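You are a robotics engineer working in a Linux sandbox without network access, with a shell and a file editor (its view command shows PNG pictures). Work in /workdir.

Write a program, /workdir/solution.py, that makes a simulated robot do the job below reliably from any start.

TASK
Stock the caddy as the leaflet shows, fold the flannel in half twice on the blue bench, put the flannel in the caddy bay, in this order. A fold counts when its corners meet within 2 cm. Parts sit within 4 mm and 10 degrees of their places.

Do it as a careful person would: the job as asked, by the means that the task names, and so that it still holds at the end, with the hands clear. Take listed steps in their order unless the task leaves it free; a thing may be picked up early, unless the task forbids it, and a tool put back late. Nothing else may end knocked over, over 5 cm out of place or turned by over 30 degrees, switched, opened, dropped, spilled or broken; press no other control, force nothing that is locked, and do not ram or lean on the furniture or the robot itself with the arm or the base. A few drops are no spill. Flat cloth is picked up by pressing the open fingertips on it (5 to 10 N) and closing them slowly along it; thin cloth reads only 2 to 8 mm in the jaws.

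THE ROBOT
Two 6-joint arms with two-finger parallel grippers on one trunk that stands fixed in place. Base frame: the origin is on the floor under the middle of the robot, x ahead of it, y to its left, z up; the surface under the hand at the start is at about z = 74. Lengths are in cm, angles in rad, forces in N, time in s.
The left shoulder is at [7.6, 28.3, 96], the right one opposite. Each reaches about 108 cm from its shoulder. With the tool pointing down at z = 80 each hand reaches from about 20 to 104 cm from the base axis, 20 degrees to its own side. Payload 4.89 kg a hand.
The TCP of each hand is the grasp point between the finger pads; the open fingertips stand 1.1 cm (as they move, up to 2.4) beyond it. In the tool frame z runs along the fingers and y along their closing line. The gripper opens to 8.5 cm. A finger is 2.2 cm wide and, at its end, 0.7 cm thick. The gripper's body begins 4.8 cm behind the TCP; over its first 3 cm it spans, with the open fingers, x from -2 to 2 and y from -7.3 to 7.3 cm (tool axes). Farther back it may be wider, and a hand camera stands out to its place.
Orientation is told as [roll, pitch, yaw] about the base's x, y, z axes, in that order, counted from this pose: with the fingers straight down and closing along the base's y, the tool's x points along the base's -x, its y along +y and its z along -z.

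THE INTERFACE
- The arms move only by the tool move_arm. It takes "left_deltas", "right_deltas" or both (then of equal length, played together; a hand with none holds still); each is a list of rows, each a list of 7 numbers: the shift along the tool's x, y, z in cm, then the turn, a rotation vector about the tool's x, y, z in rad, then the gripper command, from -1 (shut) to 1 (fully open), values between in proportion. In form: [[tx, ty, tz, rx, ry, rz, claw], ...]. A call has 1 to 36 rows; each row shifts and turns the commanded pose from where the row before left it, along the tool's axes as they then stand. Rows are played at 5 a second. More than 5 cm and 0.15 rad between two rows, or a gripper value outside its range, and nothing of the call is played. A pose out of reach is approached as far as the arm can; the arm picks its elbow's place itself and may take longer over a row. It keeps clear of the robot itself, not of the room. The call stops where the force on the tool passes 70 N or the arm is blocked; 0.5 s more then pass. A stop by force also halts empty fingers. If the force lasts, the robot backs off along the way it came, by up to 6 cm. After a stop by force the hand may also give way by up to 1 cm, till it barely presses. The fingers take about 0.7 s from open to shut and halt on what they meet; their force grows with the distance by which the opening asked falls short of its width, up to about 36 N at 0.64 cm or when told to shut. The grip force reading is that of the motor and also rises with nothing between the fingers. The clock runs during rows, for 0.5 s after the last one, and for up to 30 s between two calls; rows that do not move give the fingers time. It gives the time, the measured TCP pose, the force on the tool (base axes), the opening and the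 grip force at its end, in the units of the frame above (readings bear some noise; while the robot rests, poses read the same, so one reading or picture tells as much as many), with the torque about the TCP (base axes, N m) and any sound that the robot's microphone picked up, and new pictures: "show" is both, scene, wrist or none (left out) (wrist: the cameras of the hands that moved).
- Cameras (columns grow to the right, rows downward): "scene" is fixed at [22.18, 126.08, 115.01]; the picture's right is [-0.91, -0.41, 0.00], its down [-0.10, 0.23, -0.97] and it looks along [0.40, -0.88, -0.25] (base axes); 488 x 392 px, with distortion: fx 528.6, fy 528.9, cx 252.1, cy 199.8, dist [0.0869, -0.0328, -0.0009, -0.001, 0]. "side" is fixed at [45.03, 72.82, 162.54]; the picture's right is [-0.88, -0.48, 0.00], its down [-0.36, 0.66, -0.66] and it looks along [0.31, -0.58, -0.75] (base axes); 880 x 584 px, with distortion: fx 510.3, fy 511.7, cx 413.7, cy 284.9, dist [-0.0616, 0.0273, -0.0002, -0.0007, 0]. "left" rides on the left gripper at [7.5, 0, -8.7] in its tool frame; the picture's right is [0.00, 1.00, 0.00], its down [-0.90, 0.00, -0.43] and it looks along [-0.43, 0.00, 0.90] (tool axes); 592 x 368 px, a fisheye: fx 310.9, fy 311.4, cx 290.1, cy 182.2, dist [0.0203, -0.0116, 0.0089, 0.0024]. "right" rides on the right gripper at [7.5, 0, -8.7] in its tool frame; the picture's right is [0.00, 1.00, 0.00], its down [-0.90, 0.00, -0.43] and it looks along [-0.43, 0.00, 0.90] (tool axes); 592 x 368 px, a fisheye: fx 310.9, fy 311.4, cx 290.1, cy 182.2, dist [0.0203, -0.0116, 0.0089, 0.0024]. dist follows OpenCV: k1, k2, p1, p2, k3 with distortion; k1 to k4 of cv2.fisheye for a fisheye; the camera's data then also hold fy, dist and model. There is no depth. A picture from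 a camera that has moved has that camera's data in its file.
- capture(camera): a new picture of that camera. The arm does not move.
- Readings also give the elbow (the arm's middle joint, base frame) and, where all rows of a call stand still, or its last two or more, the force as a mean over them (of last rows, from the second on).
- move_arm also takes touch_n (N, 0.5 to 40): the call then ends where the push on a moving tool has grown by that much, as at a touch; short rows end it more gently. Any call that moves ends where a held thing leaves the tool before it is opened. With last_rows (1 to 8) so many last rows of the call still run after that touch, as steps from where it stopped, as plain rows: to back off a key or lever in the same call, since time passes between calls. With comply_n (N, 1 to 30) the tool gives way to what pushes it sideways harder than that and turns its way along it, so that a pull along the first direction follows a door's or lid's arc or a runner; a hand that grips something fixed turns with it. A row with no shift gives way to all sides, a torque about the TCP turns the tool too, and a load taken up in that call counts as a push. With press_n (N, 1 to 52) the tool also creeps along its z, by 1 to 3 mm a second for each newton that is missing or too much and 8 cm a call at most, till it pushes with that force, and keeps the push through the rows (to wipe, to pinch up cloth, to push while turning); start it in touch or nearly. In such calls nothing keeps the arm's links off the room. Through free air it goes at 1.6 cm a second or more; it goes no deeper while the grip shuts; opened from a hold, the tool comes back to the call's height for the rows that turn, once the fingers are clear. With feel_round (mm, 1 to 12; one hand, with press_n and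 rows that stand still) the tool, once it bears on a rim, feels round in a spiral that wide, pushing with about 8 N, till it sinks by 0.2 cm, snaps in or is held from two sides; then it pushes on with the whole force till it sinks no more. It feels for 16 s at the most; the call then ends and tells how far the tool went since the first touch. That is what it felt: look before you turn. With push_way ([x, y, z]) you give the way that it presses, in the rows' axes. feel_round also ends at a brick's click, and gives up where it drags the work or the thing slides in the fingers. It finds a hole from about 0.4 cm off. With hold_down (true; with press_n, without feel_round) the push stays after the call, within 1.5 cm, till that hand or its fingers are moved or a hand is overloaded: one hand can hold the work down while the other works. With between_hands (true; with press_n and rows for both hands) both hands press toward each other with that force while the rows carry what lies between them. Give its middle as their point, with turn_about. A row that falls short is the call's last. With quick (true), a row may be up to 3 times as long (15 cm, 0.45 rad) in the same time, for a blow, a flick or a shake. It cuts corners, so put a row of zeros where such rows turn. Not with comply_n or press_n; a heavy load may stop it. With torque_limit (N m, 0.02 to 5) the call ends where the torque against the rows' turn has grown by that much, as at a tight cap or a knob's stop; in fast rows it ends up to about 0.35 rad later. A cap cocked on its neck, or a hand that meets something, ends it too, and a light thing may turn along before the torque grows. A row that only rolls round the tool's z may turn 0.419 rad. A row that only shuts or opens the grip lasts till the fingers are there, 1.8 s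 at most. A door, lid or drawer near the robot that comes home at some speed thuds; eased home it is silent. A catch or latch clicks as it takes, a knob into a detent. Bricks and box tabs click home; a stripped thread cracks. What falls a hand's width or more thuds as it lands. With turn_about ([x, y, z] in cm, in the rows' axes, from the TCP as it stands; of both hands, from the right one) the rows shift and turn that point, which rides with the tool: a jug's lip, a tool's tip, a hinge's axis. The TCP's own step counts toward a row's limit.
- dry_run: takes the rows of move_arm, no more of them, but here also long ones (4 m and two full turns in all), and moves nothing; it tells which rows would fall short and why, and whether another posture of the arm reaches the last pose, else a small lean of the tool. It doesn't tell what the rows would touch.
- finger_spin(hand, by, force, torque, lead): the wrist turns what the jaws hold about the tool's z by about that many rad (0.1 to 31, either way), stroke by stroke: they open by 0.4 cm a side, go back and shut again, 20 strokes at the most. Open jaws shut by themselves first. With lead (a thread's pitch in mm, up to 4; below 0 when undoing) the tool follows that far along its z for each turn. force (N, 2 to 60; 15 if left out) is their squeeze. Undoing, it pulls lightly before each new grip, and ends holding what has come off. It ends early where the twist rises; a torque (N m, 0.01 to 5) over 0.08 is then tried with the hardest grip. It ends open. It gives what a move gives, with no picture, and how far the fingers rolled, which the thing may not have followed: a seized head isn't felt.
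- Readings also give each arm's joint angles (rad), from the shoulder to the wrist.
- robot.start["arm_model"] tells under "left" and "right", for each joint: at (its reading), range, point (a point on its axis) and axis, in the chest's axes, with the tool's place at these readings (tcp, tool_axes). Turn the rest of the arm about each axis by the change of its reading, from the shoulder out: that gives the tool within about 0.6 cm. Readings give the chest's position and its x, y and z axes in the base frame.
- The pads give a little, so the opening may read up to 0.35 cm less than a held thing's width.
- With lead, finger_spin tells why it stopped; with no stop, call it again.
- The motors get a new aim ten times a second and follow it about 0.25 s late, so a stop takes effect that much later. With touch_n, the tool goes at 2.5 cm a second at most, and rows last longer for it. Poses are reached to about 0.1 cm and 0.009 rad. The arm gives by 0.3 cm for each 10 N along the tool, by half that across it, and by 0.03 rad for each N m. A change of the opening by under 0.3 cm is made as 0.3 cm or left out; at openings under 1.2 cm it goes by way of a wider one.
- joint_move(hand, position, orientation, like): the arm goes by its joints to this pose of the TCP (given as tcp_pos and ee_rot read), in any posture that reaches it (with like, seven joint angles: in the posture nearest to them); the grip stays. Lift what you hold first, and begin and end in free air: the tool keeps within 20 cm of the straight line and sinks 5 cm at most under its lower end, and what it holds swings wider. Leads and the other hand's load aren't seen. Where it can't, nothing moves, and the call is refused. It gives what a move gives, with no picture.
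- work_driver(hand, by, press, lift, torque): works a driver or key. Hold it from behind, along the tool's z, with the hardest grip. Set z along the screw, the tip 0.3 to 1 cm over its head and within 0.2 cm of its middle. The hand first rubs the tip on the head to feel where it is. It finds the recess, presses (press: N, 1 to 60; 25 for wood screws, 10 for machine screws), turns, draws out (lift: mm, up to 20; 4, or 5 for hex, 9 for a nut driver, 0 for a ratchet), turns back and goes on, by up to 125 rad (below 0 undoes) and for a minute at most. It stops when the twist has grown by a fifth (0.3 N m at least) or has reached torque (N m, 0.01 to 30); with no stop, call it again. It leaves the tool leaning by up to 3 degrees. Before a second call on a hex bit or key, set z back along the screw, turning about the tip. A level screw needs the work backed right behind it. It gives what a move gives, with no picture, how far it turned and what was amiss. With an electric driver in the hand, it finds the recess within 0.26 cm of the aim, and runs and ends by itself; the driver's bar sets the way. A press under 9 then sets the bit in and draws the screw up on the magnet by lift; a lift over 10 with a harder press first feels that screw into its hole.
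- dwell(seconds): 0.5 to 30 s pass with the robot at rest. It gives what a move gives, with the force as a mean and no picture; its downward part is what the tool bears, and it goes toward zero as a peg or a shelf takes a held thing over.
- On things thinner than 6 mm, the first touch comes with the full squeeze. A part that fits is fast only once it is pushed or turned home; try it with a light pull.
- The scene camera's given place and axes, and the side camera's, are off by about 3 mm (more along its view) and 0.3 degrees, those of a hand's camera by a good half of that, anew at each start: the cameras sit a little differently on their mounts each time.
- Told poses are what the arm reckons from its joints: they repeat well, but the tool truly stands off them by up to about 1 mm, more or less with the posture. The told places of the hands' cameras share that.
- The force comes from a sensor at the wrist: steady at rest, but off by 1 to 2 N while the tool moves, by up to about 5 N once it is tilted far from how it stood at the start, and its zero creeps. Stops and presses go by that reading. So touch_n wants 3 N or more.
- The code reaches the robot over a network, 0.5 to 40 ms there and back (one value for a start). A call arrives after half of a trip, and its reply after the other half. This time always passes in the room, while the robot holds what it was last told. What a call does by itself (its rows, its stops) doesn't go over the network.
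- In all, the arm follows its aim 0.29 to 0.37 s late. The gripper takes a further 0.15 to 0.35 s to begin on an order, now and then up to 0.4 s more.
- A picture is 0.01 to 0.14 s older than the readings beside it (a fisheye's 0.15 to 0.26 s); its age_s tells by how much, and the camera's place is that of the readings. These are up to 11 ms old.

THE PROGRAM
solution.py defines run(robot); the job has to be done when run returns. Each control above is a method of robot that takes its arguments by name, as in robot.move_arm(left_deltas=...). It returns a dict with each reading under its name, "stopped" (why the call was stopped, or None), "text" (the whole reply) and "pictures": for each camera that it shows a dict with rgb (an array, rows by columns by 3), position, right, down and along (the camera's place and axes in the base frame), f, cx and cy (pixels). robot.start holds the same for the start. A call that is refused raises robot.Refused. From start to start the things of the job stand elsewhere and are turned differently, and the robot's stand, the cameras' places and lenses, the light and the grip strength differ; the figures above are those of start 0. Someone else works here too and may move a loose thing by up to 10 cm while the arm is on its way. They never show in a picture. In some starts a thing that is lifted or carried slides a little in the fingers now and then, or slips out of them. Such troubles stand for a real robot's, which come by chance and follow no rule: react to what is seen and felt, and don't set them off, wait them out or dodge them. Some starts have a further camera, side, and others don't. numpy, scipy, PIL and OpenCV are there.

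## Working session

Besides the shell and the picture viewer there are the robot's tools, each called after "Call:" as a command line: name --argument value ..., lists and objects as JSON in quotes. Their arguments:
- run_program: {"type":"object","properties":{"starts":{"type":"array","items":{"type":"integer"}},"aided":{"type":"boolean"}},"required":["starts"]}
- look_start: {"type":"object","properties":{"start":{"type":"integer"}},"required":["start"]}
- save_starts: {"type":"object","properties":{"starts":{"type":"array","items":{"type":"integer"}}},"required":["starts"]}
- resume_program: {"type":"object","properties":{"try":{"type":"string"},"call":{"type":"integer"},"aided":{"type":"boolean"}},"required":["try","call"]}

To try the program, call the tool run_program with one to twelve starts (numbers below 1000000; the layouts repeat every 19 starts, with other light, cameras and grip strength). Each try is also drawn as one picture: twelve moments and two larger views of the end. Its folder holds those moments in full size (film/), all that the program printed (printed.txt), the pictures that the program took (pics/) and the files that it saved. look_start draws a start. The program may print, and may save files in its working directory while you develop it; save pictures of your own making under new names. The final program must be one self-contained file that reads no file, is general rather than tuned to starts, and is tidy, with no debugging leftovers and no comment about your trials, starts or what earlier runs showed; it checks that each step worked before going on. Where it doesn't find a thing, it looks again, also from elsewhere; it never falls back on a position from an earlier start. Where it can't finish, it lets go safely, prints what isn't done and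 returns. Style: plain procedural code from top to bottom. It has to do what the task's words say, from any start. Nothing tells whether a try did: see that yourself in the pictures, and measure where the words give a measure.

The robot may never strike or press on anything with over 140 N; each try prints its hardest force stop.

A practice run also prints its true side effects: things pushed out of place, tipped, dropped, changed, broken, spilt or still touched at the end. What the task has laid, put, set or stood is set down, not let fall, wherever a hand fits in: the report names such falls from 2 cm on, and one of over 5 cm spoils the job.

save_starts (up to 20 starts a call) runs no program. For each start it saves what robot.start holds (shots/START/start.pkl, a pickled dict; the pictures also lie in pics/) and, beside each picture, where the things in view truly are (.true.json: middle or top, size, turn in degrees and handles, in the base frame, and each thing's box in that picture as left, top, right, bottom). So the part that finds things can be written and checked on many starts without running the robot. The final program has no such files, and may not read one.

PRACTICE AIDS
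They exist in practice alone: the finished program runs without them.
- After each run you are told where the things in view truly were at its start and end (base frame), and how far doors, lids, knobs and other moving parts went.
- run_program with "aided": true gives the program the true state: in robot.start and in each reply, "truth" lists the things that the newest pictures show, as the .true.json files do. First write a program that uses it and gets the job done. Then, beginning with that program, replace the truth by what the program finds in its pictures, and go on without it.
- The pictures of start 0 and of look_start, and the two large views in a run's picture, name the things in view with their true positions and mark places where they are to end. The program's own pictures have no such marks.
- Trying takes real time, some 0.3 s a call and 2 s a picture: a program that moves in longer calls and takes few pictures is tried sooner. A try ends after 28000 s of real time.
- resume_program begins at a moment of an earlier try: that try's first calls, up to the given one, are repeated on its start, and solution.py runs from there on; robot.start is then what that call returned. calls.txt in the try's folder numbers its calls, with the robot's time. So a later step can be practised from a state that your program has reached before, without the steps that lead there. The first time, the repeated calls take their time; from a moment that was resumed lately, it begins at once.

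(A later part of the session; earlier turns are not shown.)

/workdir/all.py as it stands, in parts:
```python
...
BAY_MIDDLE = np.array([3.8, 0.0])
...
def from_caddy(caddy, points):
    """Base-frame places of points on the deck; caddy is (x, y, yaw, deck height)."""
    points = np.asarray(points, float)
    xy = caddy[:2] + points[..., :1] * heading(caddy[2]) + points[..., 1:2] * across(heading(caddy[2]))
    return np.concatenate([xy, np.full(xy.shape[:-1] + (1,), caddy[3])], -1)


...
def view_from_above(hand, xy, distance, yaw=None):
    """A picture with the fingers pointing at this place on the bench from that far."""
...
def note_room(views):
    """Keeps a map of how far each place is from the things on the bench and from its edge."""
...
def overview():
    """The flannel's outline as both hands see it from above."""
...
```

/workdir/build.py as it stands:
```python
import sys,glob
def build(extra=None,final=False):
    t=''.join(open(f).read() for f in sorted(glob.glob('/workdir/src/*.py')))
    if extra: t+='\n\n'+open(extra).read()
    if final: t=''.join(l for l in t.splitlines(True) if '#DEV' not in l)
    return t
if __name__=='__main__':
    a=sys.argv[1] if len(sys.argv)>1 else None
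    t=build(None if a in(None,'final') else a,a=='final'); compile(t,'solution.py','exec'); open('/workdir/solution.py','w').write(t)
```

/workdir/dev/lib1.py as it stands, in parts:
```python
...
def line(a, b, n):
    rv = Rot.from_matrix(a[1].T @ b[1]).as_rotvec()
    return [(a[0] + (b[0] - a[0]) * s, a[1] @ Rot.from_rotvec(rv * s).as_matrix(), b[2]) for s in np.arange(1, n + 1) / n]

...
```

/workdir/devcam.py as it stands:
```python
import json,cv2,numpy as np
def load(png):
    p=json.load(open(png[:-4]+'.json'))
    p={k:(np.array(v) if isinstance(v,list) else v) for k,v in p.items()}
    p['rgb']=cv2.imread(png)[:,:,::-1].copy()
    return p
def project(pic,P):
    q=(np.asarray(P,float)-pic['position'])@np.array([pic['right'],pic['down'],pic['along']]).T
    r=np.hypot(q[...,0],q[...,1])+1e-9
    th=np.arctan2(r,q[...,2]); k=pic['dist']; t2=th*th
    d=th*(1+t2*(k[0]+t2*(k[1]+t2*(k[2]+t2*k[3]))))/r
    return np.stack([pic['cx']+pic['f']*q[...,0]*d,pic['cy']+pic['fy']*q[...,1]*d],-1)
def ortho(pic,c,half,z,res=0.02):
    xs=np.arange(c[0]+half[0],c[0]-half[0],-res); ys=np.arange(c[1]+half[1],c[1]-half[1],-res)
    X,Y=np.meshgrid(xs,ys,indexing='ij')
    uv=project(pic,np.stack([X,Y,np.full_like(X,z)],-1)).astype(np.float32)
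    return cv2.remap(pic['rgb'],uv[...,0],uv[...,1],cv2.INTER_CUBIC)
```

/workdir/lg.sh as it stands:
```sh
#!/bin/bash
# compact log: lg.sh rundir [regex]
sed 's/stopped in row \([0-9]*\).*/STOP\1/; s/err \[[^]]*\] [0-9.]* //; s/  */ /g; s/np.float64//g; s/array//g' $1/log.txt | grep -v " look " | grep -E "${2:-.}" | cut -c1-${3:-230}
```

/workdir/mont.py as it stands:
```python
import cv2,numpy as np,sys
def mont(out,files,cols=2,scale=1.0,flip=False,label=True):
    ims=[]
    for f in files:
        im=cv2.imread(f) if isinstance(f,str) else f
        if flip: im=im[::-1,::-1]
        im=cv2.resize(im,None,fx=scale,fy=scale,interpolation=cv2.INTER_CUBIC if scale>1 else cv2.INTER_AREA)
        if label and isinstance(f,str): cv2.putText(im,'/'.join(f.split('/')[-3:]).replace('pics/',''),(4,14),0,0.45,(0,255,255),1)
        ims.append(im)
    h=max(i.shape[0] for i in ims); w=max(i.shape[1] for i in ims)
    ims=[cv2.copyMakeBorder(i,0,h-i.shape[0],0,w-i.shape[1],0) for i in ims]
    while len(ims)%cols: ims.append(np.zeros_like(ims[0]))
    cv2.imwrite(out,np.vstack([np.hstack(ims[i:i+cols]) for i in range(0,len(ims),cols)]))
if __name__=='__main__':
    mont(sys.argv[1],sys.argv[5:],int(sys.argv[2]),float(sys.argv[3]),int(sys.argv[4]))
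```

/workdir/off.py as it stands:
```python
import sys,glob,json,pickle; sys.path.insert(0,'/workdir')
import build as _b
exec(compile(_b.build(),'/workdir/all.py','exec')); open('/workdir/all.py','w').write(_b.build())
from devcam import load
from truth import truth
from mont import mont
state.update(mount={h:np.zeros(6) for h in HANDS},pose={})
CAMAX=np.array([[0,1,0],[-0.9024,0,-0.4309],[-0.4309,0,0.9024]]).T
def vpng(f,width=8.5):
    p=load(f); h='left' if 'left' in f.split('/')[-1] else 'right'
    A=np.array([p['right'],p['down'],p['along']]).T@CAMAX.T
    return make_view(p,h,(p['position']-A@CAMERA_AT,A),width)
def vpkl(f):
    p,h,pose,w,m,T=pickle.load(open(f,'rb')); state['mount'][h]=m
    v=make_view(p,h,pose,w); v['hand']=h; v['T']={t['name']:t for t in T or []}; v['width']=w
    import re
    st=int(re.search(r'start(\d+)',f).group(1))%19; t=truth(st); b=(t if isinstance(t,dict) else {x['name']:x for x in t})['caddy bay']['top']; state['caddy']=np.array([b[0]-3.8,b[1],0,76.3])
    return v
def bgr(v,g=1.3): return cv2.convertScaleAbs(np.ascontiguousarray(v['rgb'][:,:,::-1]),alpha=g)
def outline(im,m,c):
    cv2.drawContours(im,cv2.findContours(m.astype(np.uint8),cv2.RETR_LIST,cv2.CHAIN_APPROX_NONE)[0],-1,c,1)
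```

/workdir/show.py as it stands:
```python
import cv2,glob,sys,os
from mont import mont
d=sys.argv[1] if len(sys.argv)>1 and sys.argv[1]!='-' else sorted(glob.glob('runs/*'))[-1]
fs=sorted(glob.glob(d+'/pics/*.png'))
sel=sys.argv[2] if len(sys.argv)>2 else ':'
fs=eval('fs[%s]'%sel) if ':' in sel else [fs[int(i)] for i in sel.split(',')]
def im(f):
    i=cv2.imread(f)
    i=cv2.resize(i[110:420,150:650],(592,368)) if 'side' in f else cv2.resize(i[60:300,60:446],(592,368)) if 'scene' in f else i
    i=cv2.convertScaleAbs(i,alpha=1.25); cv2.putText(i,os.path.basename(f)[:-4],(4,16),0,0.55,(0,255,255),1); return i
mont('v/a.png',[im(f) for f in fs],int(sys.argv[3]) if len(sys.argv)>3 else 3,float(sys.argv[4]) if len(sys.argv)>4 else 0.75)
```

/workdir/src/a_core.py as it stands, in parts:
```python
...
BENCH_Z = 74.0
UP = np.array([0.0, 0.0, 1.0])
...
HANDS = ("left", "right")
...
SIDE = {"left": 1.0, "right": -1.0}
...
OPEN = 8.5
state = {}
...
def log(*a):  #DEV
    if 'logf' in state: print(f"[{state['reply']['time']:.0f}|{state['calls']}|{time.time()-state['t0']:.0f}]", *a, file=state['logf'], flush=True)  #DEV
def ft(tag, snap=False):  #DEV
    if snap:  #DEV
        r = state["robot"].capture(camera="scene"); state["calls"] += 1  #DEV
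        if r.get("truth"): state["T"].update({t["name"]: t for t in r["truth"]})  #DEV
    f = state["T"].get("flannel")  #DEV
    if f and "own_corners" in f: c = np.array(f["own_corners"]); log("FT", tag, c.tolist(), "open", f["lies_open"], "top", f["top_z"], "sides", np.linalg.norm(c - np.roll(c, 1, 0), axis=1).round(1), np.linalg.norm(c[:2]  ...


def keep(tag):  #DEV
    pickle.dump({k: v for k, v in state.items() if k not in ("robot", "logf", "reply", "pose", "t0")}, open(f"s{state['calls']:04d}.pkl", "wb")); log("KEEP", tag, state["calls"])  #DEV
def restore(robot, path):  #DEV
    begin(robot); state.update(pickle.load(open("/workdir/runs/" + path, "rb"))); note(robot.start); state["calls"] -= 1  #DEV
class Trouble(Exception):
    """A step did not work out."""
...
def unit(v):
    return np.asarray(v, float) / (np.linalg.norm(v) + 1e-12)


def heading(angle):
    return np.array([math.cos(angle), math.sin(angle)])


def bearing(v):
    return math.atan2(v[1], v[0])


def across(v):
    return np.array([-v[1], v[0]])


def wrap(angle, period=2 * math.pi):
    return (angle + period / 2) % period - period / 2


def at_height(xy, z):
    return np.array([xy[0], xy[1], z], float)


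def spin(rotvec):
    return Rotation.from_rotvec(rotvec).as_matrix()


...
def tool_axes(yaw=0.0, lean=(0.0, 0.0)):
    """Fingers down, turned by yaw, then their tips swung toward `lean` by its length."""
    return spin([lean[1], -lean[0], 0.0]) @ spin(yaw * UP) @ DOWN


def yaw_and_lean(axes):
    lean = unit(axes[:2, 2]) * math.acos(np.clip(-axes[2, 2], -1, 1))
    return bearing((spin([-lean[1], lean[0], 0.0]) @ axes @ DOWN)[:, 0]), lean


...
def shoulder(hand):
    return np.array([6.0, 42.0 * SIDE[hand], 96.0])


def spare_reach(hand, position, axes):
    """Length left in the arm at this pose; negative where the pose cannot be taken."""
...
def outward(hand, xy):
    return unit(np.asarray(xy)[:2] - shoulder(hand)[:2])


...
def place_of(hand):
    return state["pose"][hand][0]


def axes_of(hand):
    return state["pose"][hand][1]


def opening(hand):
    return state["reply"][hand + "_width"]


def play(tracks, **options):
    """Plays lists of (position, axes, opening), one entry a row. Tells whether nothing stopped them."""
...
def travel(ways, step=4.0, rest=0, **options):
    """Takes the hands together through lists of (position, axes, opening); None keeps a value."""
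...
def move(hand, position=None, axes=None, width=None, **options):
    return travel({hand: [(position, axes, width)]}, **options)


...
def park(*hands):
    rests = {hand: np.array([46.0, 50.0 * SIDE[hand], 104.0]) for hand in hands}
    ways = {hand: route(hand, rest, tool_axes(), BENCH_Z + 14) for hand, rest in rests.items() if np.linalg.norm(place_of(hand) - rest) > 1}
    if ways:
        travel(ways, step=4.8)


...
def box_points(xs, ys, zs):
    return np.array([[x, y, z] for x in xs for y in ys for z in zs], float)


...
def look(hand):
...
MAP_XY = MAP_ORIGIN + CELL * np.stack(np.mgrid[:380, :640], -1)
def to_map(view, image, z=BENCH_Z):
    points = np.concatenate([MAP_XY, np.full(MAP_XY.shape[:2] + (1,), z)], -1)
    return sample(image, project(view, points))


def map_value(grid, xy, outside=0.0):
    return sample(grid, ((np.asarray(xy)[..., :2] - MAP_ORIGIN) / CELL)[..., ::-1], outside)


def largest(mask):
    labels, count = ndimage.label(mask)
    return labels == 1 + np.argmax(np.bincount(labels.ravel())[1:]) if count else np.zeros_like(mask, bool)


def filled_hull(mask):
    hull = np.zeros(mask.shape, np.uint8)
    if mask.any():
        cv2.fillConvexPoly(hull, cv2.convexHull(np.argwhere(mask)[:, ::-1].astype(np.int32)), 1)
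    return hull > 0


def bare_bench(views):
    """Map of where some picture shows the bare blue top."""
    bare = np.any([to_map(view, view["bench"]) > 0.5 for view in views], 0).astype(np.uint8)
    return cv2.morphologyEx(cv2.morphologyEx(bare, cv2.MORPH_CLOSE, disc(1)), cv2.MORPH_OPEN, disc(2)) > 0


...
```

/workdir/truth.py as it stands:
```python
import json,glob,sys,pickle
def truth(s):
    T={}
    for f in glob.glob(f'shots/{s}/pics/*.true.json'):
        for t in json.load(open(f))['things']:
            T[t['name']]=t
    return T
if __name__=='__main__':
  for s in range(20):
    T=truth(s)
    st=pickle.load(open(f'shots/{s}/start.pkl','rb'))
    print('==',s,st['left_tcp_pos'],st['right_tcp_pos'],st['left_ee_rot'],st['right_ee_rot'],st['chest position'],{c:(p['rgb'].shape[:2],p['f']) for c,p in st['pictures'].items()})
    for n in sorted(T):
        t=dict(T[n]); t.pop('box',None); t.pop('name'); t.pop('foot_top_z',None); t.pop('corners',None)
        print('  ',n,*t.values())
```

View /workdir/v/a.png

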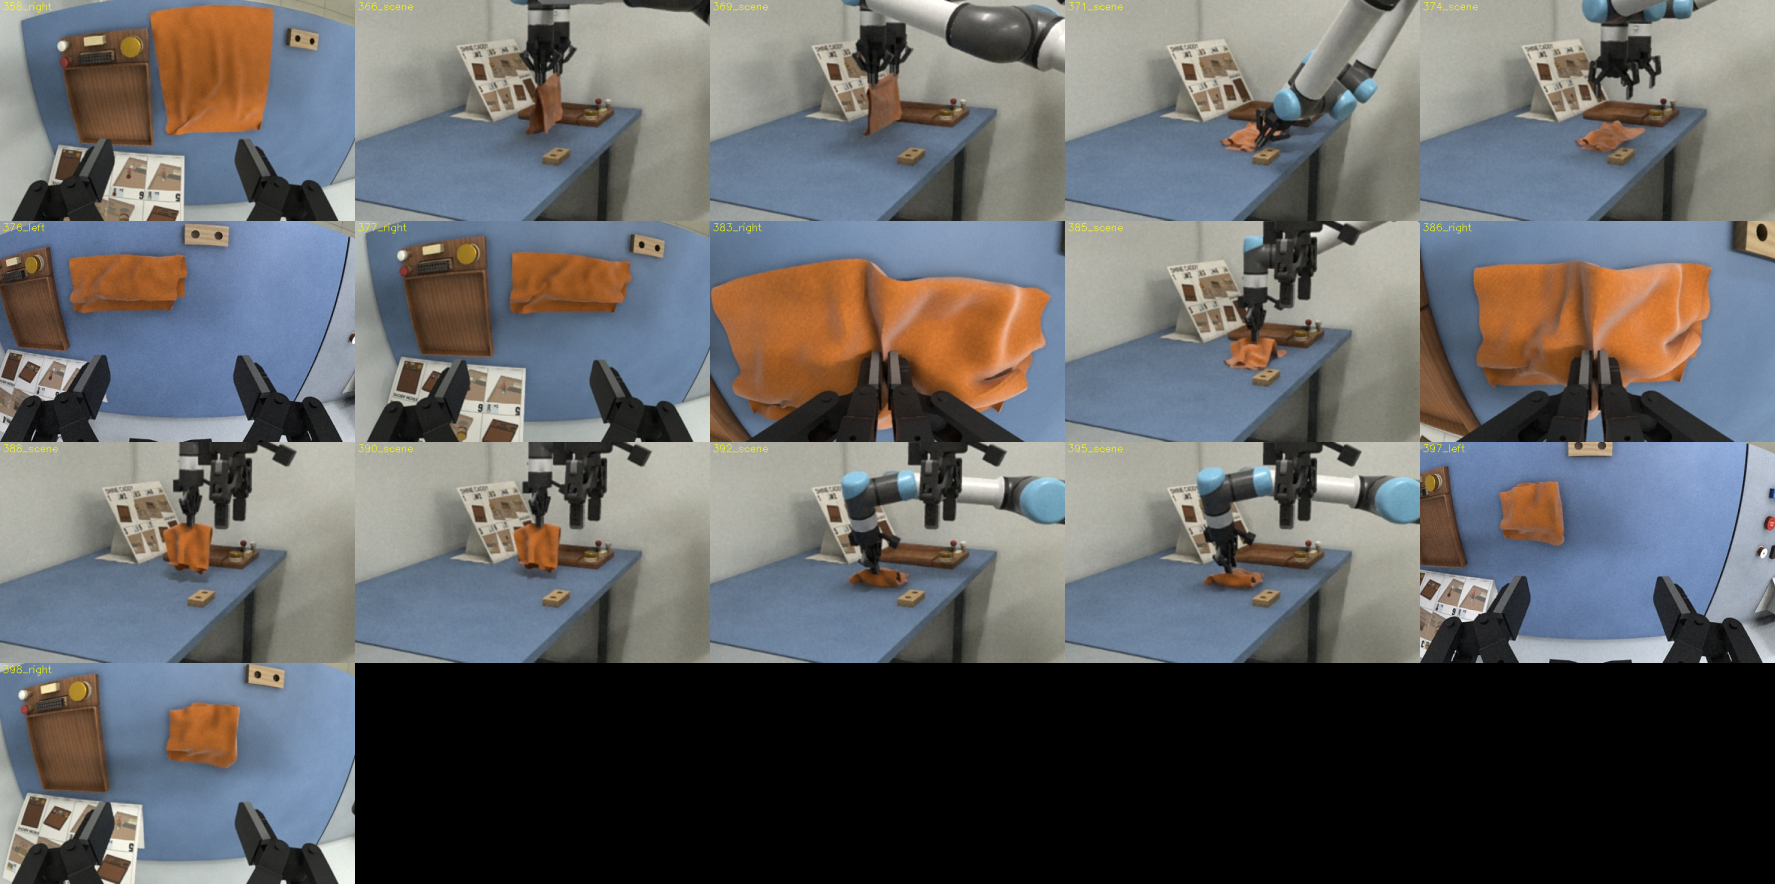

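```bash
cd /workdir && grep -E "\|(318|320|321|340|341|343|344)\|" runs/016_start0/log.txt | cut -c1-700; grep -n "^31[89]\|^34[0-4]" runs/016_start0/calls.txt; cat runs/016_start0/printed.txt | tail
```

```text
[521|318|74]    mv left [83.61 -2.78 94.27] err [-10.39  -2.2    0.37] 0.063 ypl [-1.51  0.    0.  ] F [0.2, -1.5, -0.5] M [ 1.1 14.1 -2. ] w 0.25 8.9   
[521|318|74]    mv right [ 85.77 -23.98  94.27] err [-8.23 -2.56  0.37] 0.060 ypl [ 1.63 -0.01 -0.  ] F [-0.1, 0.2, 0.3] M [ 1.1 -1.9 -0. ] w 0.25 8.2   
[521|318|74] TEXT time: 521.3 left_tcp_pos: [83.61, -2.78, 94.27] left_ee_rot: [0.003, 0.0, -1.508] left_contact_force: [0.2, -1.5, -0.5] left_moment: [0.14, 0.02, 0.02] left_width: 0.25 left_grip_force: 8.9 left_joint angles: [0.374, 1.26, 0.0, 0.07, 1.332, 1.573, -1.134] left_elbow: [43.4, 26.58, 108.99] left hand out of reach, approached as far as the arm can: row 3 (row 3: joint 3 at its end (1 is at the shoulder); short by 0.9 cm and 0.0 rad) right_tcp_pos: [85.77, -23.98, 94.27] right_ee_rot: [0.007, 0.003, 1.63] right_contact_force: [-0.1, 0.2, 0.3] right_moment: [0.02, -0.01, 0.0] right_width: 0.25 righ
[526|320|96]    mv left [71.67 -0.62 77.28] err [ 0.03 -0.04 -0.  ] 0.000 ypl [-1.57  0.6  -0.  ] F [0.2, 0.0, -0.3] M [ 1.  -6.4  4.1] w 0.25 8.4   
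[526|320|96]    mv right [ 71.71 -21.34  77.2 ] err [ 0.07  0.08 -0.08] 0.003 ypl [1.57 0.6  0.  ] F [0.5, -2.0, -1.9] M [ 10.  -28.   -0.3] w 0.25 7.7   
[526|321|96] FT fold1 laid [[82.1, 2.9, 74.1], [82.4, -24.7, 75.3], [85.7, -25.8, 75.5], [84.9, -0.5, 75.8]] open 0.4 top 77.4 sides [ 4.7 27.6  3.5 25.3] [29.  24.3]
[554|340|182] FT fold2 hang [[85.9, -15.3, 76.4], [83.1, -16.2, 77.4], [88.3, -17.5, 76.2], [87.4, -11.2, 78.7]] open 0.12 top 91.4 sides [4.9 3.1 5.5 6.8] [3.3 6.7]
[557|341|204]    mv right [81.96 -0.54 80.61] err [-0.04 -5.9   3.33] 0.144 ypl [-0.    0.01 -0.46] F [-0.5, 1.3, 0.2] M [16.  -7.7  0.3] w 0.36 27.1   
[557|341|204] TEXT time: 557.0 left_tcp_pos: [46.05, 49.99, 103.96] left_ee_rot: [-0.002, 0.0, 0.0] left_contact_force: [-0.4, -0.4, -0.2] left_moment: [0.05, -0.04, 0.02] left_width: 8.51 left_grip_force: 0.1 left_joint angles: [-0.532, -0.225, 0.0, 2.035, 1.808, 1.569, -0.534] left_elbow: [-1.8, 36.6, 137.41] right_tcp_pos: [81.96, -0.54, 80.61] right_ee_rot: [-0.456, -0.007, 0.0] right_contact_force: [-0.5, 1.3, 0.2] right_moment: [-0.16, -0.07, 0.03] right_width: 0.36 right_grip_force: 27.1 right_joint angles: [0.456, 1.45, 0.0, 0.038, 1.279, 1.979, 0.501] right_elbow: [43.6, -22.81, 101.11] right hand out o
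[559|343|212]    mv right [81.98 -0.56 81.1 ] err [ 0.02 -0.02 -0.01] 0.002 ypl [-0.    0.01 -0.45] F [-0.5, 1.1, -0.2] M [19.  -6.8  2.1] w 2.55 0.2   
[560|344|215]    mv right [81.85 -0.39 81.64] err [-0.15 -4.39 -8.76] 0.454 ypl [-0.    0.01 -0.45] F [-0.2, 0.8, -0.6] M [16.  -0.5  3.4] w 2.55 0.1   
[560|344|215] TEXT time: 559.8 left_tcp_pos: [46.06, 49.98, 103.96] left_ee_rot: [-0.002, 0.0, 0.0] left_contact_force: [-0.3, -0.6, -0.1] left_moment: [0.07, -0.04, 0.01] left_width: 8.51 left_grip_force: 0.1 left_joint angles: [-0.532, -0.225, 0.0, 2.035, 1.808, 1.569, -0.532] left_elbow: [-1.8, 36.6, 137.41] right_tcp_pos: [81.85, -0.39, 81.64] right_ee_rot: [-0.454, -0.009, 0.0] right_contact_force: [-0.2, 0.8, -0.6] right_moment: [-0.16, -0.02, -0.03] right_width: 2.55 right_grip_force: 0.1 right_joint angles: [0.457, 1.445, 0.0, 0.019, 1.26, 1.979, 0.501] right_elbow: [43.49, -22.7, 101.28] right hand out 
318:318 521.3 s move_arm
319:319 521.3 s capture
340:340 553.5 s capture
341:341 557.0 s move_arm
342:342 557.0 s capture
343:343 559.0 s move_arm
344:344 559.8 s move_arm
```

View /workdir/runs/016_start0/pics/392_scene.png

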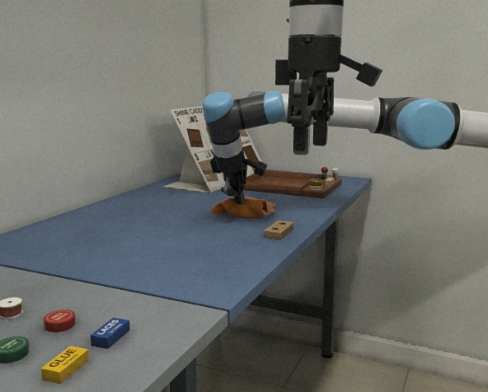

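```bash
cd /workdir && python3 - <<'E'
import cv2,numpy as np
from mont import mont
fs=['013_start0/pics/253_scene','013_start0/pics/286_scene','013_start0/pics/301_scene','015_start0/pics/253_scene','014_start0/pics/377_scene','016_start0/pics/366_scene']
ims=[cv2.convertScaleAbs(cv2.resize(cv2.imread('runs/'+f+'.png')[20:250,170:330],None,fx=1.9,fy=1.9,interpolation=cv2.INTER_CUBIC),alpha=1.5) for f in fs]
cv2.imwrite('v/a.png',np.hstack(ims))
E
```

```text
(no output)
```

View /workdir/v/a.png

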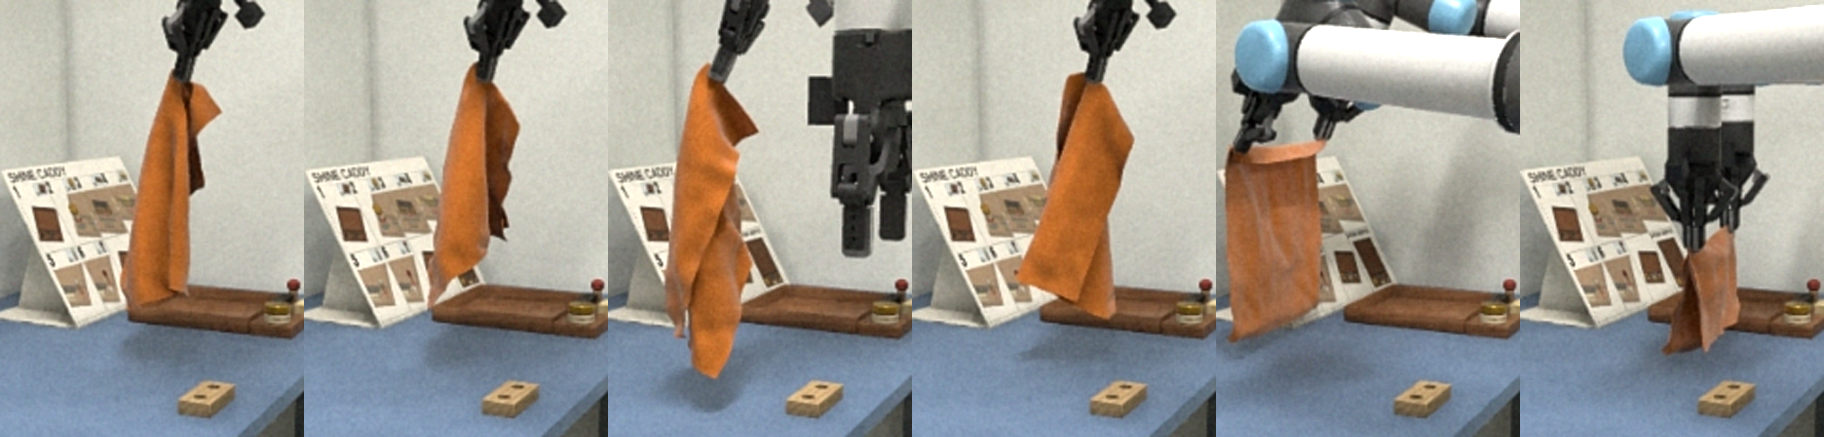

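```bash
cd /workdir && ls runs/011_start10/v00{02,03,05,06}.pkl runs/011_start5/v00{02,03,05,06}.pkl && cat > t10.py <<'E'
from off import *
ims=[]
for r in ('011_start10','011_start5'):
    vs=[vpkl(f'runs/{r}/v{n:04d}.pkl') for n in (2,3,5,6)]
    state["bare"] = bare_bench(vs); state["top"] = filled_hull(largest(state["bare"])); state.pop('free',None); note_room(vs)
    im=np.stack([to_map(vs[3],bgr(vs[3])[...,k]) for k in range(3)],-1)
    im2=np.stack([to_map(vs[2],bgr(vs[2])[...,k]) for k in range(3)],-1); im[:,320:]=im2[:,320:]
    im=np.ascontiguousarray(im.astype(np.uint8)); outline(im,state['top'],(0,255,0)); outline(im,state['room']<0,(0,0,255))
    for x in range(50,130,10): cv2.line(im,(0,(x-40)*4),(640,(x-40)*4),(200,200,200),1); cv2.putText(im,str(x),(0,(x-40)*4),0,0.4,(0,255,255))
    for y in range(-60,80,20): cv2.line(im,((y+80)*4,0),((y+80)*4,380),(200,200,200),1); cv2.putText(im,str(y),((y+80)*4,12),0,0.4,(0,255,255))
    for s in (-42,42):
        for R in (92,105): cv2.circle(im,((s+80)*4,(6-40)*4),R*4,(255,255,0),1)
    ims.append(im)
cv2.imwrite('v/a.png',np.hstack(ims))
E
python3 t10.py
```

```text
runs/011_start10/v0002.pkl
runs/011_start10/v0003.pkl
runs/011_start10/v0005.pkl
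runs/011_start10/v0006.pkl
runs/011_start5/v0002.pkl
runs/011_start5/v0003.pkl
runs/011_start5/v0005.pkl
runs/011_start5/v0006.pkl
```

View /workdir/v/a.png

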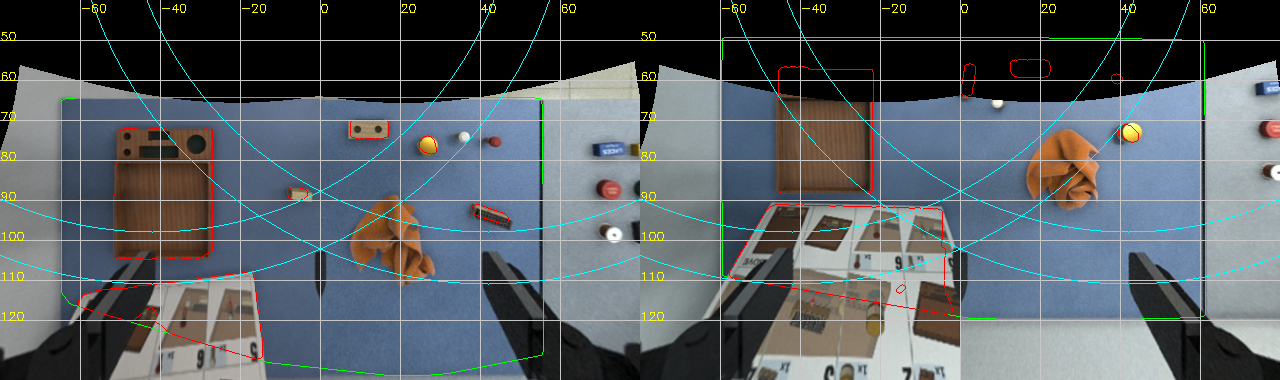

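```bash
cd /workdir && cp -r src src_old2 && cat > src/f_spread.py <<'E'
# ---------------------------------------------------------------- handling the flannel

TIP = 2.4
NIP = 3.4
INSET = 3.2
HANG = 33.0
AHEAD = np.array([1.0, 0.0])
LEFT = np.array([0.0, 1.0])


def tip_of(hand):
    return place_of(hand) + TIP * axes_of(hand)[:, 2]


def yaw_of(hand):
    return yaw_and_lean(axes_of(hand))[0]


def holds(hand):
    return state["asked"][hand] == 0 and opening(hand) > 0.045


def tip_pose(hand, xy, height, yaw, tilt=(0.0, 0.0)):
    """The pose that has the fingertips there, tilted as asked, and leaning outward no more than the arm needs."""
    away = outward(hand, xy)
    for short in range(30):
        for lean in np.arange(0.0, 1.2, 0.02):
            if np.linalg.norm(tilt + lean * away) > min(0.62 + 0.03 * height, 1.1):
                break
            axes = tool_axes(yaw, tilt + lean * away)
            position = at_height(xy[:2] - short * away, BENCH_Z + height) - TIP * axes[:, 2]
            if spare_reach(hand, position, axes) > 1.5:
                return position, axes
    raise Trouble("the flannel is out of reach")


def carry(ways, step=2.5, rest=1):
    """Takes the fingertips through lists of (xy, height over the bench, yaw, tilt), and checks that the flannel came along."""
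    arrived = travel({hand: [tip_pose(hand, *point) for point in way] for hand, way in ways.items()}, step=step, rest=rest)
    if not all(holds(hand) for hand in ways):
        raise Trouble("the flannel slipped out of the fingers")
    if not arrived:
        raise Trouble("an arm was stopped while it carried the flannel")


def pinch_pose(hand, xy, closing, yaw_wish=0.0, turns=(0.0,)):
    """The pose with both fingertips on the bench round this place, closing that way but for one of the turns, or None."""
    best = (math.inf, None)
    for turn in turns:
        for flip in (-math.pi / 2, math.pi / 2):
            yaw = wrap(bearing(closing) + flip + turn)
            along = heading(yaw) * np.sign(heading(yaw) @ outward(hand, xy))
            for lean in np.arange(0.0, 0.51, 0.05):
                axes = tool_axes(yaw, lean * along)
                position = at_height(xy, BENCH_Z) - TIP * axes[:, 2]
                if abs(yaw) < 2.7 and spare_reach(hand, position + 4 * UP, axes) > 0.7:
                    cost = abs(turn) + 2 * lean + 0.1 * abs(yaw - yaw_wish)
                    if cost < best[0]:
                        best = (cost, (position, axes))
                    break
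    return best[1]


def pinch(poses, width=NIP, press=8.0):
    """Presses the open fingertips on the cloth and closes them slowly. Gives the hands that caught none of it."""
    travel({hand: [(*tip_pose(hand, position + TIP * axes[:, 2], 9.0, *yaw_and_lean(axes)), width), (position + 3.0 * UP, axes)]
            for hand, (position, axes) in poses.items()}, step=3.5, rest=1)
    for hand, (position, axes) in poses.items():
        move(hand, position - 0.6 * UP, axes, step=0.3, touch_n=3.0)
    hs = {h: round(place_of(h)[2] - poses[h][0][2], 2) for h in poses}  #DEV
    widths = [width, width, *np.arange(width, 0.8, -0.35), 0.0, 0.0]
    play({hand: [(*state["pose"][hand], opened) for opened in widths] for hand in poses}, press_n=press)
    for h in poses: log("PINCH", h, tip_of(h)[:2], width, "h", hs[h], "w", opening(h), state["reply"][h + "_grip_force"], "ypl", np.r_[yaw_and_lean(axes_of(h))])  #DEV
    return [hand for hand in poses if not holds(hand)]


def take(poses, width=NIP):
    """Pinches the flannel with each of these hands, a second time wider and harder where the first catches nothing."""
    missed = pinch(poses, width)
    if missed:
        travel({hand: [(place_of(hand) + 1.5 * UP,), (None, None, width)] for hand in missed}, step=1.5)
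        missed = pinch({hand: poses[hand] for hand in missed}, width + 1.0, 12.0)
    if missed:
        raise Trouble("the fingers did not catch the flannel")


def release(*hands):
    """Opens the fingers and draws them back off the cloth."""
    travel({hand: [(None, None, 1.2), (place_of(hand) + 0.4 * UP, None, 2.8)] for hand in hands}, rest=3)
    travel({hand: [(place_of(hand) - 3.0 * axes_of(hand)[:, 2] + UP,), (*tip_pose(hand, tip_of(hand), 13.0, yaw_of(hand)), OPEN)]
            for hand in hands}, step=1.8)


def best_place(footprint, sweep, reached):
    """Where a footprint lies clear and on the bench, with a clear sweep, and each hand reaches its point of it."""
    places = MAP_XY[::4, ::4].reshape(-1, 2)
    places = places[map_value(state["inside"], places, -9.0) > 0]
    room = map_value(state["room"], places[:, None] + np.vstack([footprint, sweep]), 9.0).min(1)
    inside = map_value(state["inside"], places[:, None] + footprint, -9.0).min(1)
    far = np.max([np.linalg.norm(places + offset - shoulder(hand)[:2], axis=1) for hand, offset in reached], 0)
    score = np.minimum(room, 5.0) + 2 * np.minimum(inside, 3.0) - 0.02 * far - 0.2 * np.maximum(far - 88, 0) - 2 * np.maximum(far - 101, 0)
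    log("place", places[score.argmax()], "room %.1f inside %.1f far %.0f" % (room[score.argmax()], inside[score.argmax()], far[score.argmax()]))  #DEV
    return places[score.argmax()]


def strip(way, runs, half_widths):
    """Points that cover a shape which lies along `way` and has these half widths."""
    return np.array([run * way + side * across(way) for run in np.linspace(runs[0], runs[-1], 2 + int((runs[-1] - runs[0]) / 2))
                     for side in np.linspace(-1, 1, 11) * np.interp(run, runs, half_widths)])


def lay_down(ends, yaws, way, length, floor=0.0, spare=5.0, tilt=0.55):
    """Drags the cloth that hangs `length` below the fingertips onto the bench along `way`, and lets go at `ends`."""
    def ways(*points):
        return {hand: [(end - run * way, floor + height, yaws[hand], -lean * way) for run, height, lean in points] for hand, end in ends.items()}

    carry(ways((length + spare + 1.5, length + 2.0, 0.0)), step=3.0, rest=4)
    ft("hang", True)  #DEV
    carry(ways((0.55 * length + 0.8 * spare, 0.55 * length, tilt / 3), (0.6 * spare, 2.2, tilt), (0.0, 1.2, tilt)), step=0.8 + length / 22)
    ft("laid", True)  #DEV
    release(*ends)


def span_held():
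    return np.linalg.norm(tip_of("left") - tip_of("right"))


def lift_pair(length):
    """Lifts the flannel with both hands, brings them side by side and pulls it taut. Gives the span and the hands' yaws."""
    gap = (tip_of("left") - tip_of("right"))[:2]
    middle, span, turn = tip_of("right")[:2] + gap / 2, np.linalg.norm(gap), wrap(math.pi / 2 - bearing(gap))
    yaws = {hand: np.clip(yaw_of(hand) + turn, -2.5, 2.5) for hand in HANDS}
    over, height = state["lane"], length + 3.0

    def pair(xy, rise, share, apart):
        return {hand: (xy + SIDE[hand] * apart / 2 * heading(bearing(gap) + share * turn), rise, yaw_of(hand) + share * (yaws[hand] - yaw_of(hand)))
                for hand in HANDS}

    stages = [pair(middle, 5.0, 0.0, span - 0.5)] + [pair(middle + share * (over - middle), height * (0.5 + share / 2), share, span - 0.5)
                                                      for share in ((0.0, 0.5, 1.0) if length < 20 else (0.25, 0.5, 0.75, 1.0))]
    carry({hand: [stage[hand] for stage in stages] for hand in HANDS}, step=2.8)
    travel({hand: [tip_pose(hand, over + SIDE[hand] * 22.0 * LEFT, height, yaws[hand])] for hand in HANDS}, step=0.25, touch_n=3.0)
    log("SPAN", round(span, 1), "->", round(span_held(), 1), "w", [opening(h) for h in HANDS], np.array(list(yaws.values())))  #DEV
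    return span_held() - 0.8, yaws


def lower_flannel():
    """After a mishap: lays down what the hands still hold and takes them up."""
    holding = [hand for hand in HANDS if holds(hand)]
    empty = [hand for hand in HANDS if hand not in holding]
    if empty:
        travel({hand: [(None, None, max(state["asked"][hand], 3.0))] for hand in empty}, rest=2)
        travel({hand: [(*tip_pose(hand, tip_of(hand), max(tip_of(hand)[2] - BENCH_Z, 12.0), yaw_of(hand)), OPEN)] for hand in empty}, step=2.0)
        park(*empty)
    if holding and tip_of(holding[0])[2] > BENCH_Z + 4:
        state["flannel"] = state["lane"]
        apart = min(span_held(), 26.0) / 2 * (len(holding) - 1)
        travel({hand: [tip_pose(hand, state["lane"] + [run, apart * SIDE[hand]], height, yaw_of(hand))
                       for run, height in ((-8.0, HANG), (8.0, 3.0))] for hand in holding}, step=2.5)
    if holding:
        release(*holding)


E
cat > src/g_fold.py <<'E'
# ---------------------------------------------------------------- folding the flannel

def fit_box(points):
    """The rectangle that the outline follows: its middle, the way of its sides that lie nearest to y, its sizes across and along that."""
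    (x, y), _, degrees = cv2.minAreaRect(points.astype(np.float32))
    along = heading(math.pi / 2 + wrap(math.radians(degrees), math.pi / 2))
    frame = np.array([-across(along), along])
    local = (points - [x, y]) @ frame.T
    half = np.abs(local).max(0)
    sides = np.array([[np.median(local[(sign * local[:, axis] > half[axis] / 2) & (np.abs(local[:, 1 - axis]) < 0.7 * half[1 - axis]), axis])
                       for sign in (-1, 1)] for axis in (0, 1)])
    return np.array([x, y]) + sides.mean(1) @ frame, along, sides[:, 1] - sides[:, 0]


def check_fold(size):
    """Looks whether the flannel lies as a neat rectangle of this size, and gives that."""
    points, _ = overview()
    middle, along, sizes = fit_box(points)
    corners = middle + box_points(*[(-side / 2, side / 2) for side in sizes], (0,))[:, :2] @ np.array([-across(along), along])
    gaps = [np.linalg.norm(points - corner, axis=1).min() for corner in corners]
    log("BOX", middle, along, sizes, np.array(gaps))  #DEV
    if (np.abs(sizes - size).max() > 1.8 or max(gaps) > 2.5) and not state.get("lenient"):
        raise Trouble("the fold is not neat")
    return middle, along, sizes


def first_fold(spots, way, depth, width):
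    """Lifts the sheet at two spots of its middle line, so that its halves hang together, and lays it down like that."""
    take({hand: pinch_pose(hand, spots[hand], way, -SIDE[hand] * math.pi / 2) for hand in HANDS})
    length = depth / 2 - 1.2
    span, yaws = lift_pair(length)
    footprint = strip(AHEAD, (-2.0, length + 1.0), (width / 2, width / 2))
    end = best_place(footprint, footprint + 5.0 * AHEAD, [(hand, (length + 8.0) * AHEAD + SIDE[hand] * span / 2 * LEFT) for hand in HANDS])
    state["flannel"] = end + length / 2 * AHEAD
    lay_down({hand: end + SIDE[hand] * span / 2 * LEFT for hand in HANDS}, yaws, -AHEAD, length)
    return check_fold((depth / 2, width))


def second_fold(middle, along, sizes):
    """Lifts both layers at their middle, and lays the two halves down together."""
    park("left")
    take({"right": pinch_pose("right", middle, along)})
    length = sizes[1] / 2 - 1.2
    footprint = strip(LEFT, (-8.0, length + 1.0), (9.0, 9.0))
    end = best_place(footprint, footprint + 5.0 * LEFT, [("right", (length + 7.0) * LEFT), ("left", np.zeros(2))])
    state["flannel"] = end + length / 2 * LEFT
    carry({"right": [(middle, length + 3.0, yaw_of("right"))]}, step=2.0)
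    lay_down({"right": end}, {"right": 0.0}, -LEFT, length)
    return check_fold((sizes[0], sizes[1] / 2))


def put_in_bay(middle, along, sizes):
    """Takes the folded flannel by its last fold, which holds all its layers, and lays it in the middle of the bay."""
    park("left")
    crease = middle - along * sizes[1] / 2
    position, axes = pinch_pose("right", crease + 1.3 * along, along)
    axes = spin(-0.08 * at_height(-across(along), 0.0)) @ axes
    take({"right": (at_height(crease + 1.3 * along, BENCH_Z) - TIP * axes[:, 2], axes)}, 4.2)
    length = sizes[1] - 2.0
    bay, way = from_caddy(state["caddy"], BAY_MIDDLE)[:2], -across(heading(state["caddy"][2]))
    carry({"right": [(crease + 4.0 * along, 5.0, yaw_of("right")), (crease + 7.0 * along, length + 7.0, yaw_of("right"))]}, step=1.5)
    ft("lifted", True)  #DEV
    carry({"right": [(bay - way * (length / 2 + 3.5), length + 7.0, state["caddy"][2])]}, step=2.5)
    lay_down({"right": bay + way * (length / 2 - 0.5)}, {"right": state["caddy"][2]}, way, length, floor=0.7, spare=3.0, tilt=0.4)
    view_from_above("right", bay, 22.0)
    ft("END")  #DEV


E
cat > dev/e15.py <<'E'
def run(robot):
    restore(robot, "014_start0/s0309.pkl"); state["lenient"] = True; state["lane"] = np.array([80.0, -10.0])
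    c0, c1 = np.array([60.69, -2.17]), np.array([63.74, -31.37]); al = unit(c0 - c1); w = -across(al)
    mid = (c0 + c1) / 2 + 16.2 * w
    try:
        box = first_fold({h: mid + SIDE[h] * 10 * al for h in HANDS}, w, 33.0, 29.5); state["box"] = box; keep("fold1")
        box = second_fold(*box); state["box"] = box; keep("fold2")
        put_in_bay(*box)
    except Trouble as t:
        log("END", t); ft("trouble", True); look("right")
E
python3 build.py dev/e15.py
```

```text
(no output)
```

Call:
resume_program --try "014_start0" --call 309 --aided true

```text
start 0: the program ran to its end; ended at 602 s after 41 calls; force stops 0; side effects: flannel is still touched; picture: runs/017_start0/film.png
truly, at the start (base frame, cm): cream jar middle [77.6, 42.9, 76.3], turned -107.0 degrees; welt brush middle [89.7, 31.7, 75.9], turned -58.0 degrees; suede eraser middle [73.2, 13.4, 75.7], turned 69.0 degrees; white dauber middle [62.6, 19.9, 76.9], turned -127.0 degrees; red dauber middle [77.7, 27.4, 76.9], turned 180.0 degrees; flannel middle [91.1, 15.1, 75.8], its own corners [[97.4, 22.6, 74.4], [95.0, 13.3, 74.1], [95.9, 4.3, 76.1], [80.1, 21.1, 74.1]], 28% lying open; blue bench top [94.7, -9.7, 74.0], turned -90.0 degrees; caddy bay top [86.2, -43.2, 74.5], turned -90.0 degrees; dauber block middle [67.2, 7.3, 75.0], turned -90.0 degrees; shine caddy middle [82.4, -43.2, 75.5], turned -90.0 degrees
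truly, at the end (base frame, cm): cream jar middle [70.9, -35.3, 76.8], turned -137.0 degrees; welt brush middle [72.9, -44.5, 76.4], turned -90.0 degrees; suede eraser middle [68.9, -44.3, 76.2], turned 90.0 degrees; white dauber middle [69.0, -51.7, 77.3], turned -142.0 degrees; red dauber middle [72.9, -51.7, 77.3], turned 156.0 degrees; flannel middle [85.1, -35.7, 76.9], its own corners [[89.2, -20.4, 74.1], [84.7, -29.9, 74.1], [94.3, -41.5, 74.6], [92.6, -39.9, 76.9]], 30% lying open; blue bench top [94.7, -9.7, 74.0], turned -90.0 degrees; caddy bay top [86.2, -43.2, 74.5], turned -90.0 degrees; shine caddy middle [82.4, -43.2, 75.5], turned -90.0 degrees; leaflet middle [111.4, -44.8, 87.3], turned -93.0 degrees; laces middle [72.2, 66.5, 74.9], turned -85.0 degrees
```

```bash
cd /workdir; ./lg.sh runs/017_start0 "FT|PINCH|BOX|SPAN|TEXT|KEEP|place|END"; python3 show.py - 1: 5 0.6
```

```text
[515|313|55] PINCH left [77.35 -5.12] 3.4 h 0.06 w 0.2 12.4 ypl [-1.47 0. -0. ]
[515|313|55] PINCH right [ 79.41 -25. ] 3.4 h 0.08 w 0.25 10.3 ypl [1.68 0. 0. ]
[519|315|68] SPAN 20.0 -> 20.7 w [0.17, 0.25] [-1.57 1.57]
[519|315|68] place [77. 0.] room 5.8 inside 16.2 far 100
[522|317|80] FT hang [[98.1, 13.0, 74.2], [100.1, -14.1, 76.6], [102.7, -13.7, 77.8], [101.1, 11.8, 75.5]] open 0.1 top 92.6 sides [ 3.5 27.3 2.9 25.7] [27.3 25.9]
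[527|319|103] FT laid [[93.9, 13.4, 74.3], [91.4, -15.1, 75.0], [90.7, -14.5, 76.2], [92.5, 11.9, 76.5]] open 0.49 top 76.5 sides [ 3. 28.6 1.5 26.5] [28.1 27.1]
[534|324|122] FT overview [[93.9, 13.4, 74.3], [91.4, -15.1, 75.0], [90.7, -14.5, 76.2], [92.5, 11.9, 76.5]] open 0.5 top 76.5 sides [ 3. 28.6 1.5 26.5] [28.1 27.1]
[534|324|122] BOX [84.43 -0.56] [0.08 1. ] [16.29 28.76] [0.32 0.47 0.51 0.3 ]
[534|324|122] KEEP fold1 324
[552|328|159] PINCH right [84.49 -0.58] 3.4 h 0.14 w 0.2 18.1 ypl [-0.08 -0. -0. ]
[552|328|159] place [ 83. -10.] room 5.0 inside 15.2 far 93
[557|331|176] FT hang [[90.5, 13.5, 74.2], [80.8, -5.2, 75.0], [90.6, 6.8, 78.0], [85.7, 9.6, 76.3]] open 0.22 top 90.7 sides [ 6.5 21.1 15.8 5.9] [ 7.7 15.6]
[561|333|197] FT laid [[85.4, 14.1, 74.1], [80.6, -6.0, 74.1], [89.1, 1.9, 77.1], [88.4, 0.8, 78.8]] open 0.3 top 78.8 sides [14.4 20.7 12. 2.1] [13.1 11.4]
[569|338|209] FT overview [[85.4, 14.1, 74.1], [80.6, -6.0, 74.1], [89.2, 2.1, 77.1], [88.5, 1.0, 78.8]] open 0.3 top 78.8 sides [14.3 20.7 12.2 2.1] [12.9 11.6]
[569|338|209] BOX [83.73 0.11] [-0.34 0.94] [14.01 21.18] [2.03 4.03 2.93 0.56]
[569|338|209] KEEP fold2 338
[588|342|255] PINCH right [86.99 -8.68] 4.2 h 0.24 w 0.36 12.2 ypl [ 0.34 0.03 -0.08]
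[593|344|274] FT lifted [[84.2, 8.4, 74.1], [82.0, -10.0, 75.0], [93.0, -0.6, 93.2], [87.6, 2.0, 92.7]] open 0.13 top 102.0 sides [20. 18.6 23.3 6. ] [22.9 22.1]
[598|347|289] FT hang [[89.4, -19.5, 74.6], [84.6, -29.8, 74.3], [93.8, -28.3, 88.4], [90.2, -24.5, 88.3]] open 0.15 top 97.8 sides [14.6 11.4 16.9 5.2] [16.9 16. ]
[602|348|306] END an arm was stopped while it carried the flannel
[602|349|306] FT trouble [[89.2, -20.4, 74.1], [84.7, -29.9, 74.1], [94.3, -41.5, 74.6], [92.6, -39.9, 76.9]] open 0.3 top 81.4 sides [20. 10.5 15.1 3.3] [21.7 13. ]
```

View /workdir/v/a.png

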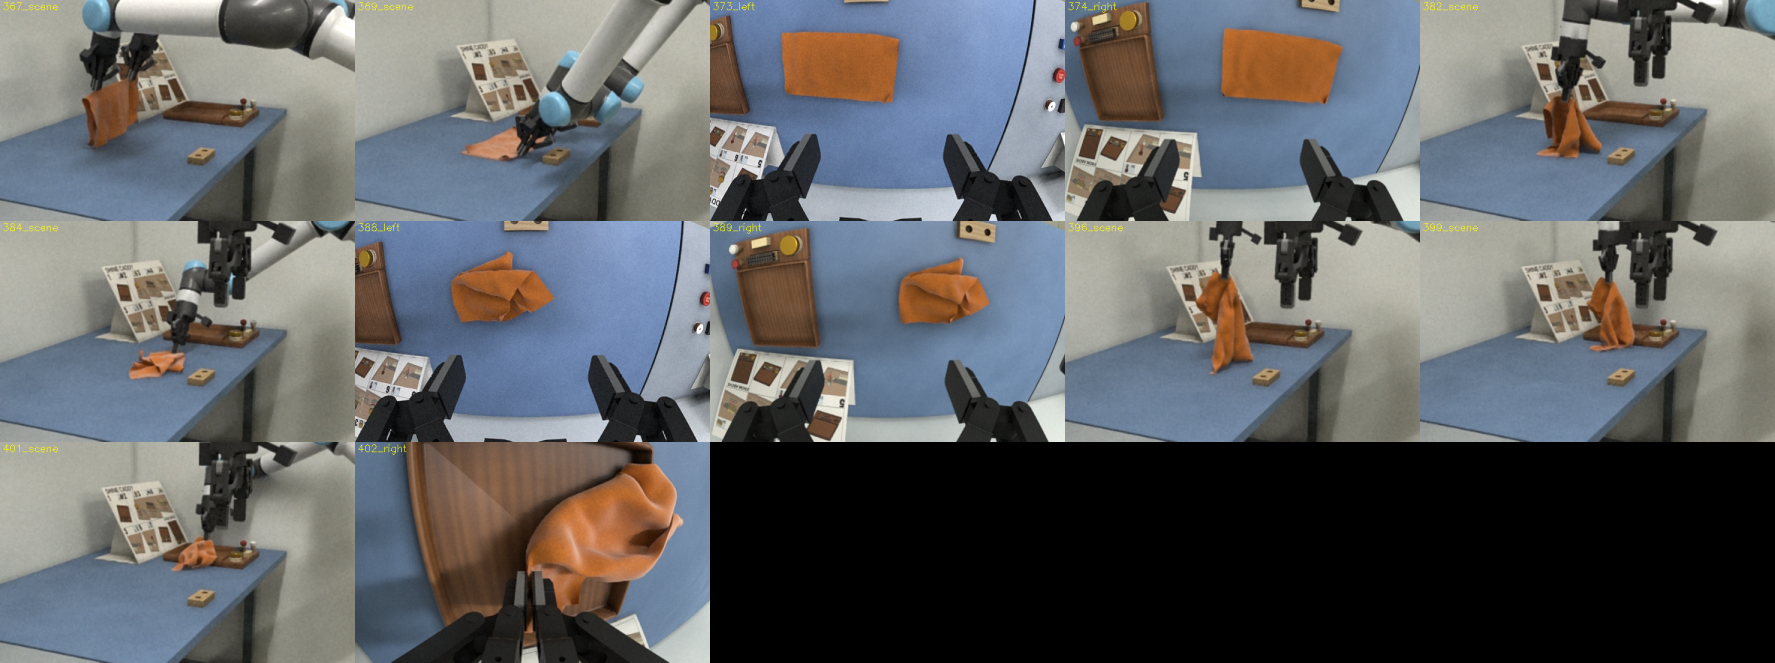

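```bash
cd /workdir
cat > dev/e16.py <<'E'
def unp(width):
    play({"right": [(*state["pose"]["right"], w) for w in [0, *np.arange(0.8, width + 0.6, 0.5)]]}, press_n=3.0)
    move("right", place_of("right") + UP * 4, step=1.5)

def run(robot):
    restore(robot, "017_start0/s0324.pkl"); state["lenient"] = True
    middle, along, sizes = state["box"]; way = -across(along); crease = middle - way * sizes[0] / 2
    park("left"); R = "right"
    for s, width, press in ((8, 7.0, 4.0), (4.0, 6.0, 4.0)):
        log("EXP", s, width, press)
        pinch({R: pinch_pose(R, crease + s * way, along)}, width, press); look(R); ft("pinched", True)
        unp(width); look(R); ft("restored")
    pinch({R: pinch_pose(R, crease + 1.6 * way, along)}, 5.5, 6.0); look(R); ft("pinched", True)
    p = place_of(R)
    move(R, p + UP * 2.5, step=1.0, rest=1); look(R); ft("lift", True)
    travel({R: [(None, None, 2.0), (None, None, 5.0), (p + UP * 6,)]}, rest=1); look(R); ft("released", True)
    pinch({R: pinch_pose(R, crease + 7.5 * way, along)}, 5.0, 4.0); look(R); ft("pinched"); keep("two")
    length = sizes[1] / 2 - 2.0; end = np.array([83.0, -10.0])
    carry({"right": [(middle, length + 4.0, yaw_of("right"))]}, step=2.0); ft("lifted", True)
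    lay_down({"right": end}, {"right": 0.0}, -LEFT, length)
    state["flannel"] = end + 7 * LEFT
    state["box"] = check_fold((sizes[0], sizes[1] / 2)); keep("fold2")
E
python3 build.py dev/e16.py
```

```text
(no output)
```

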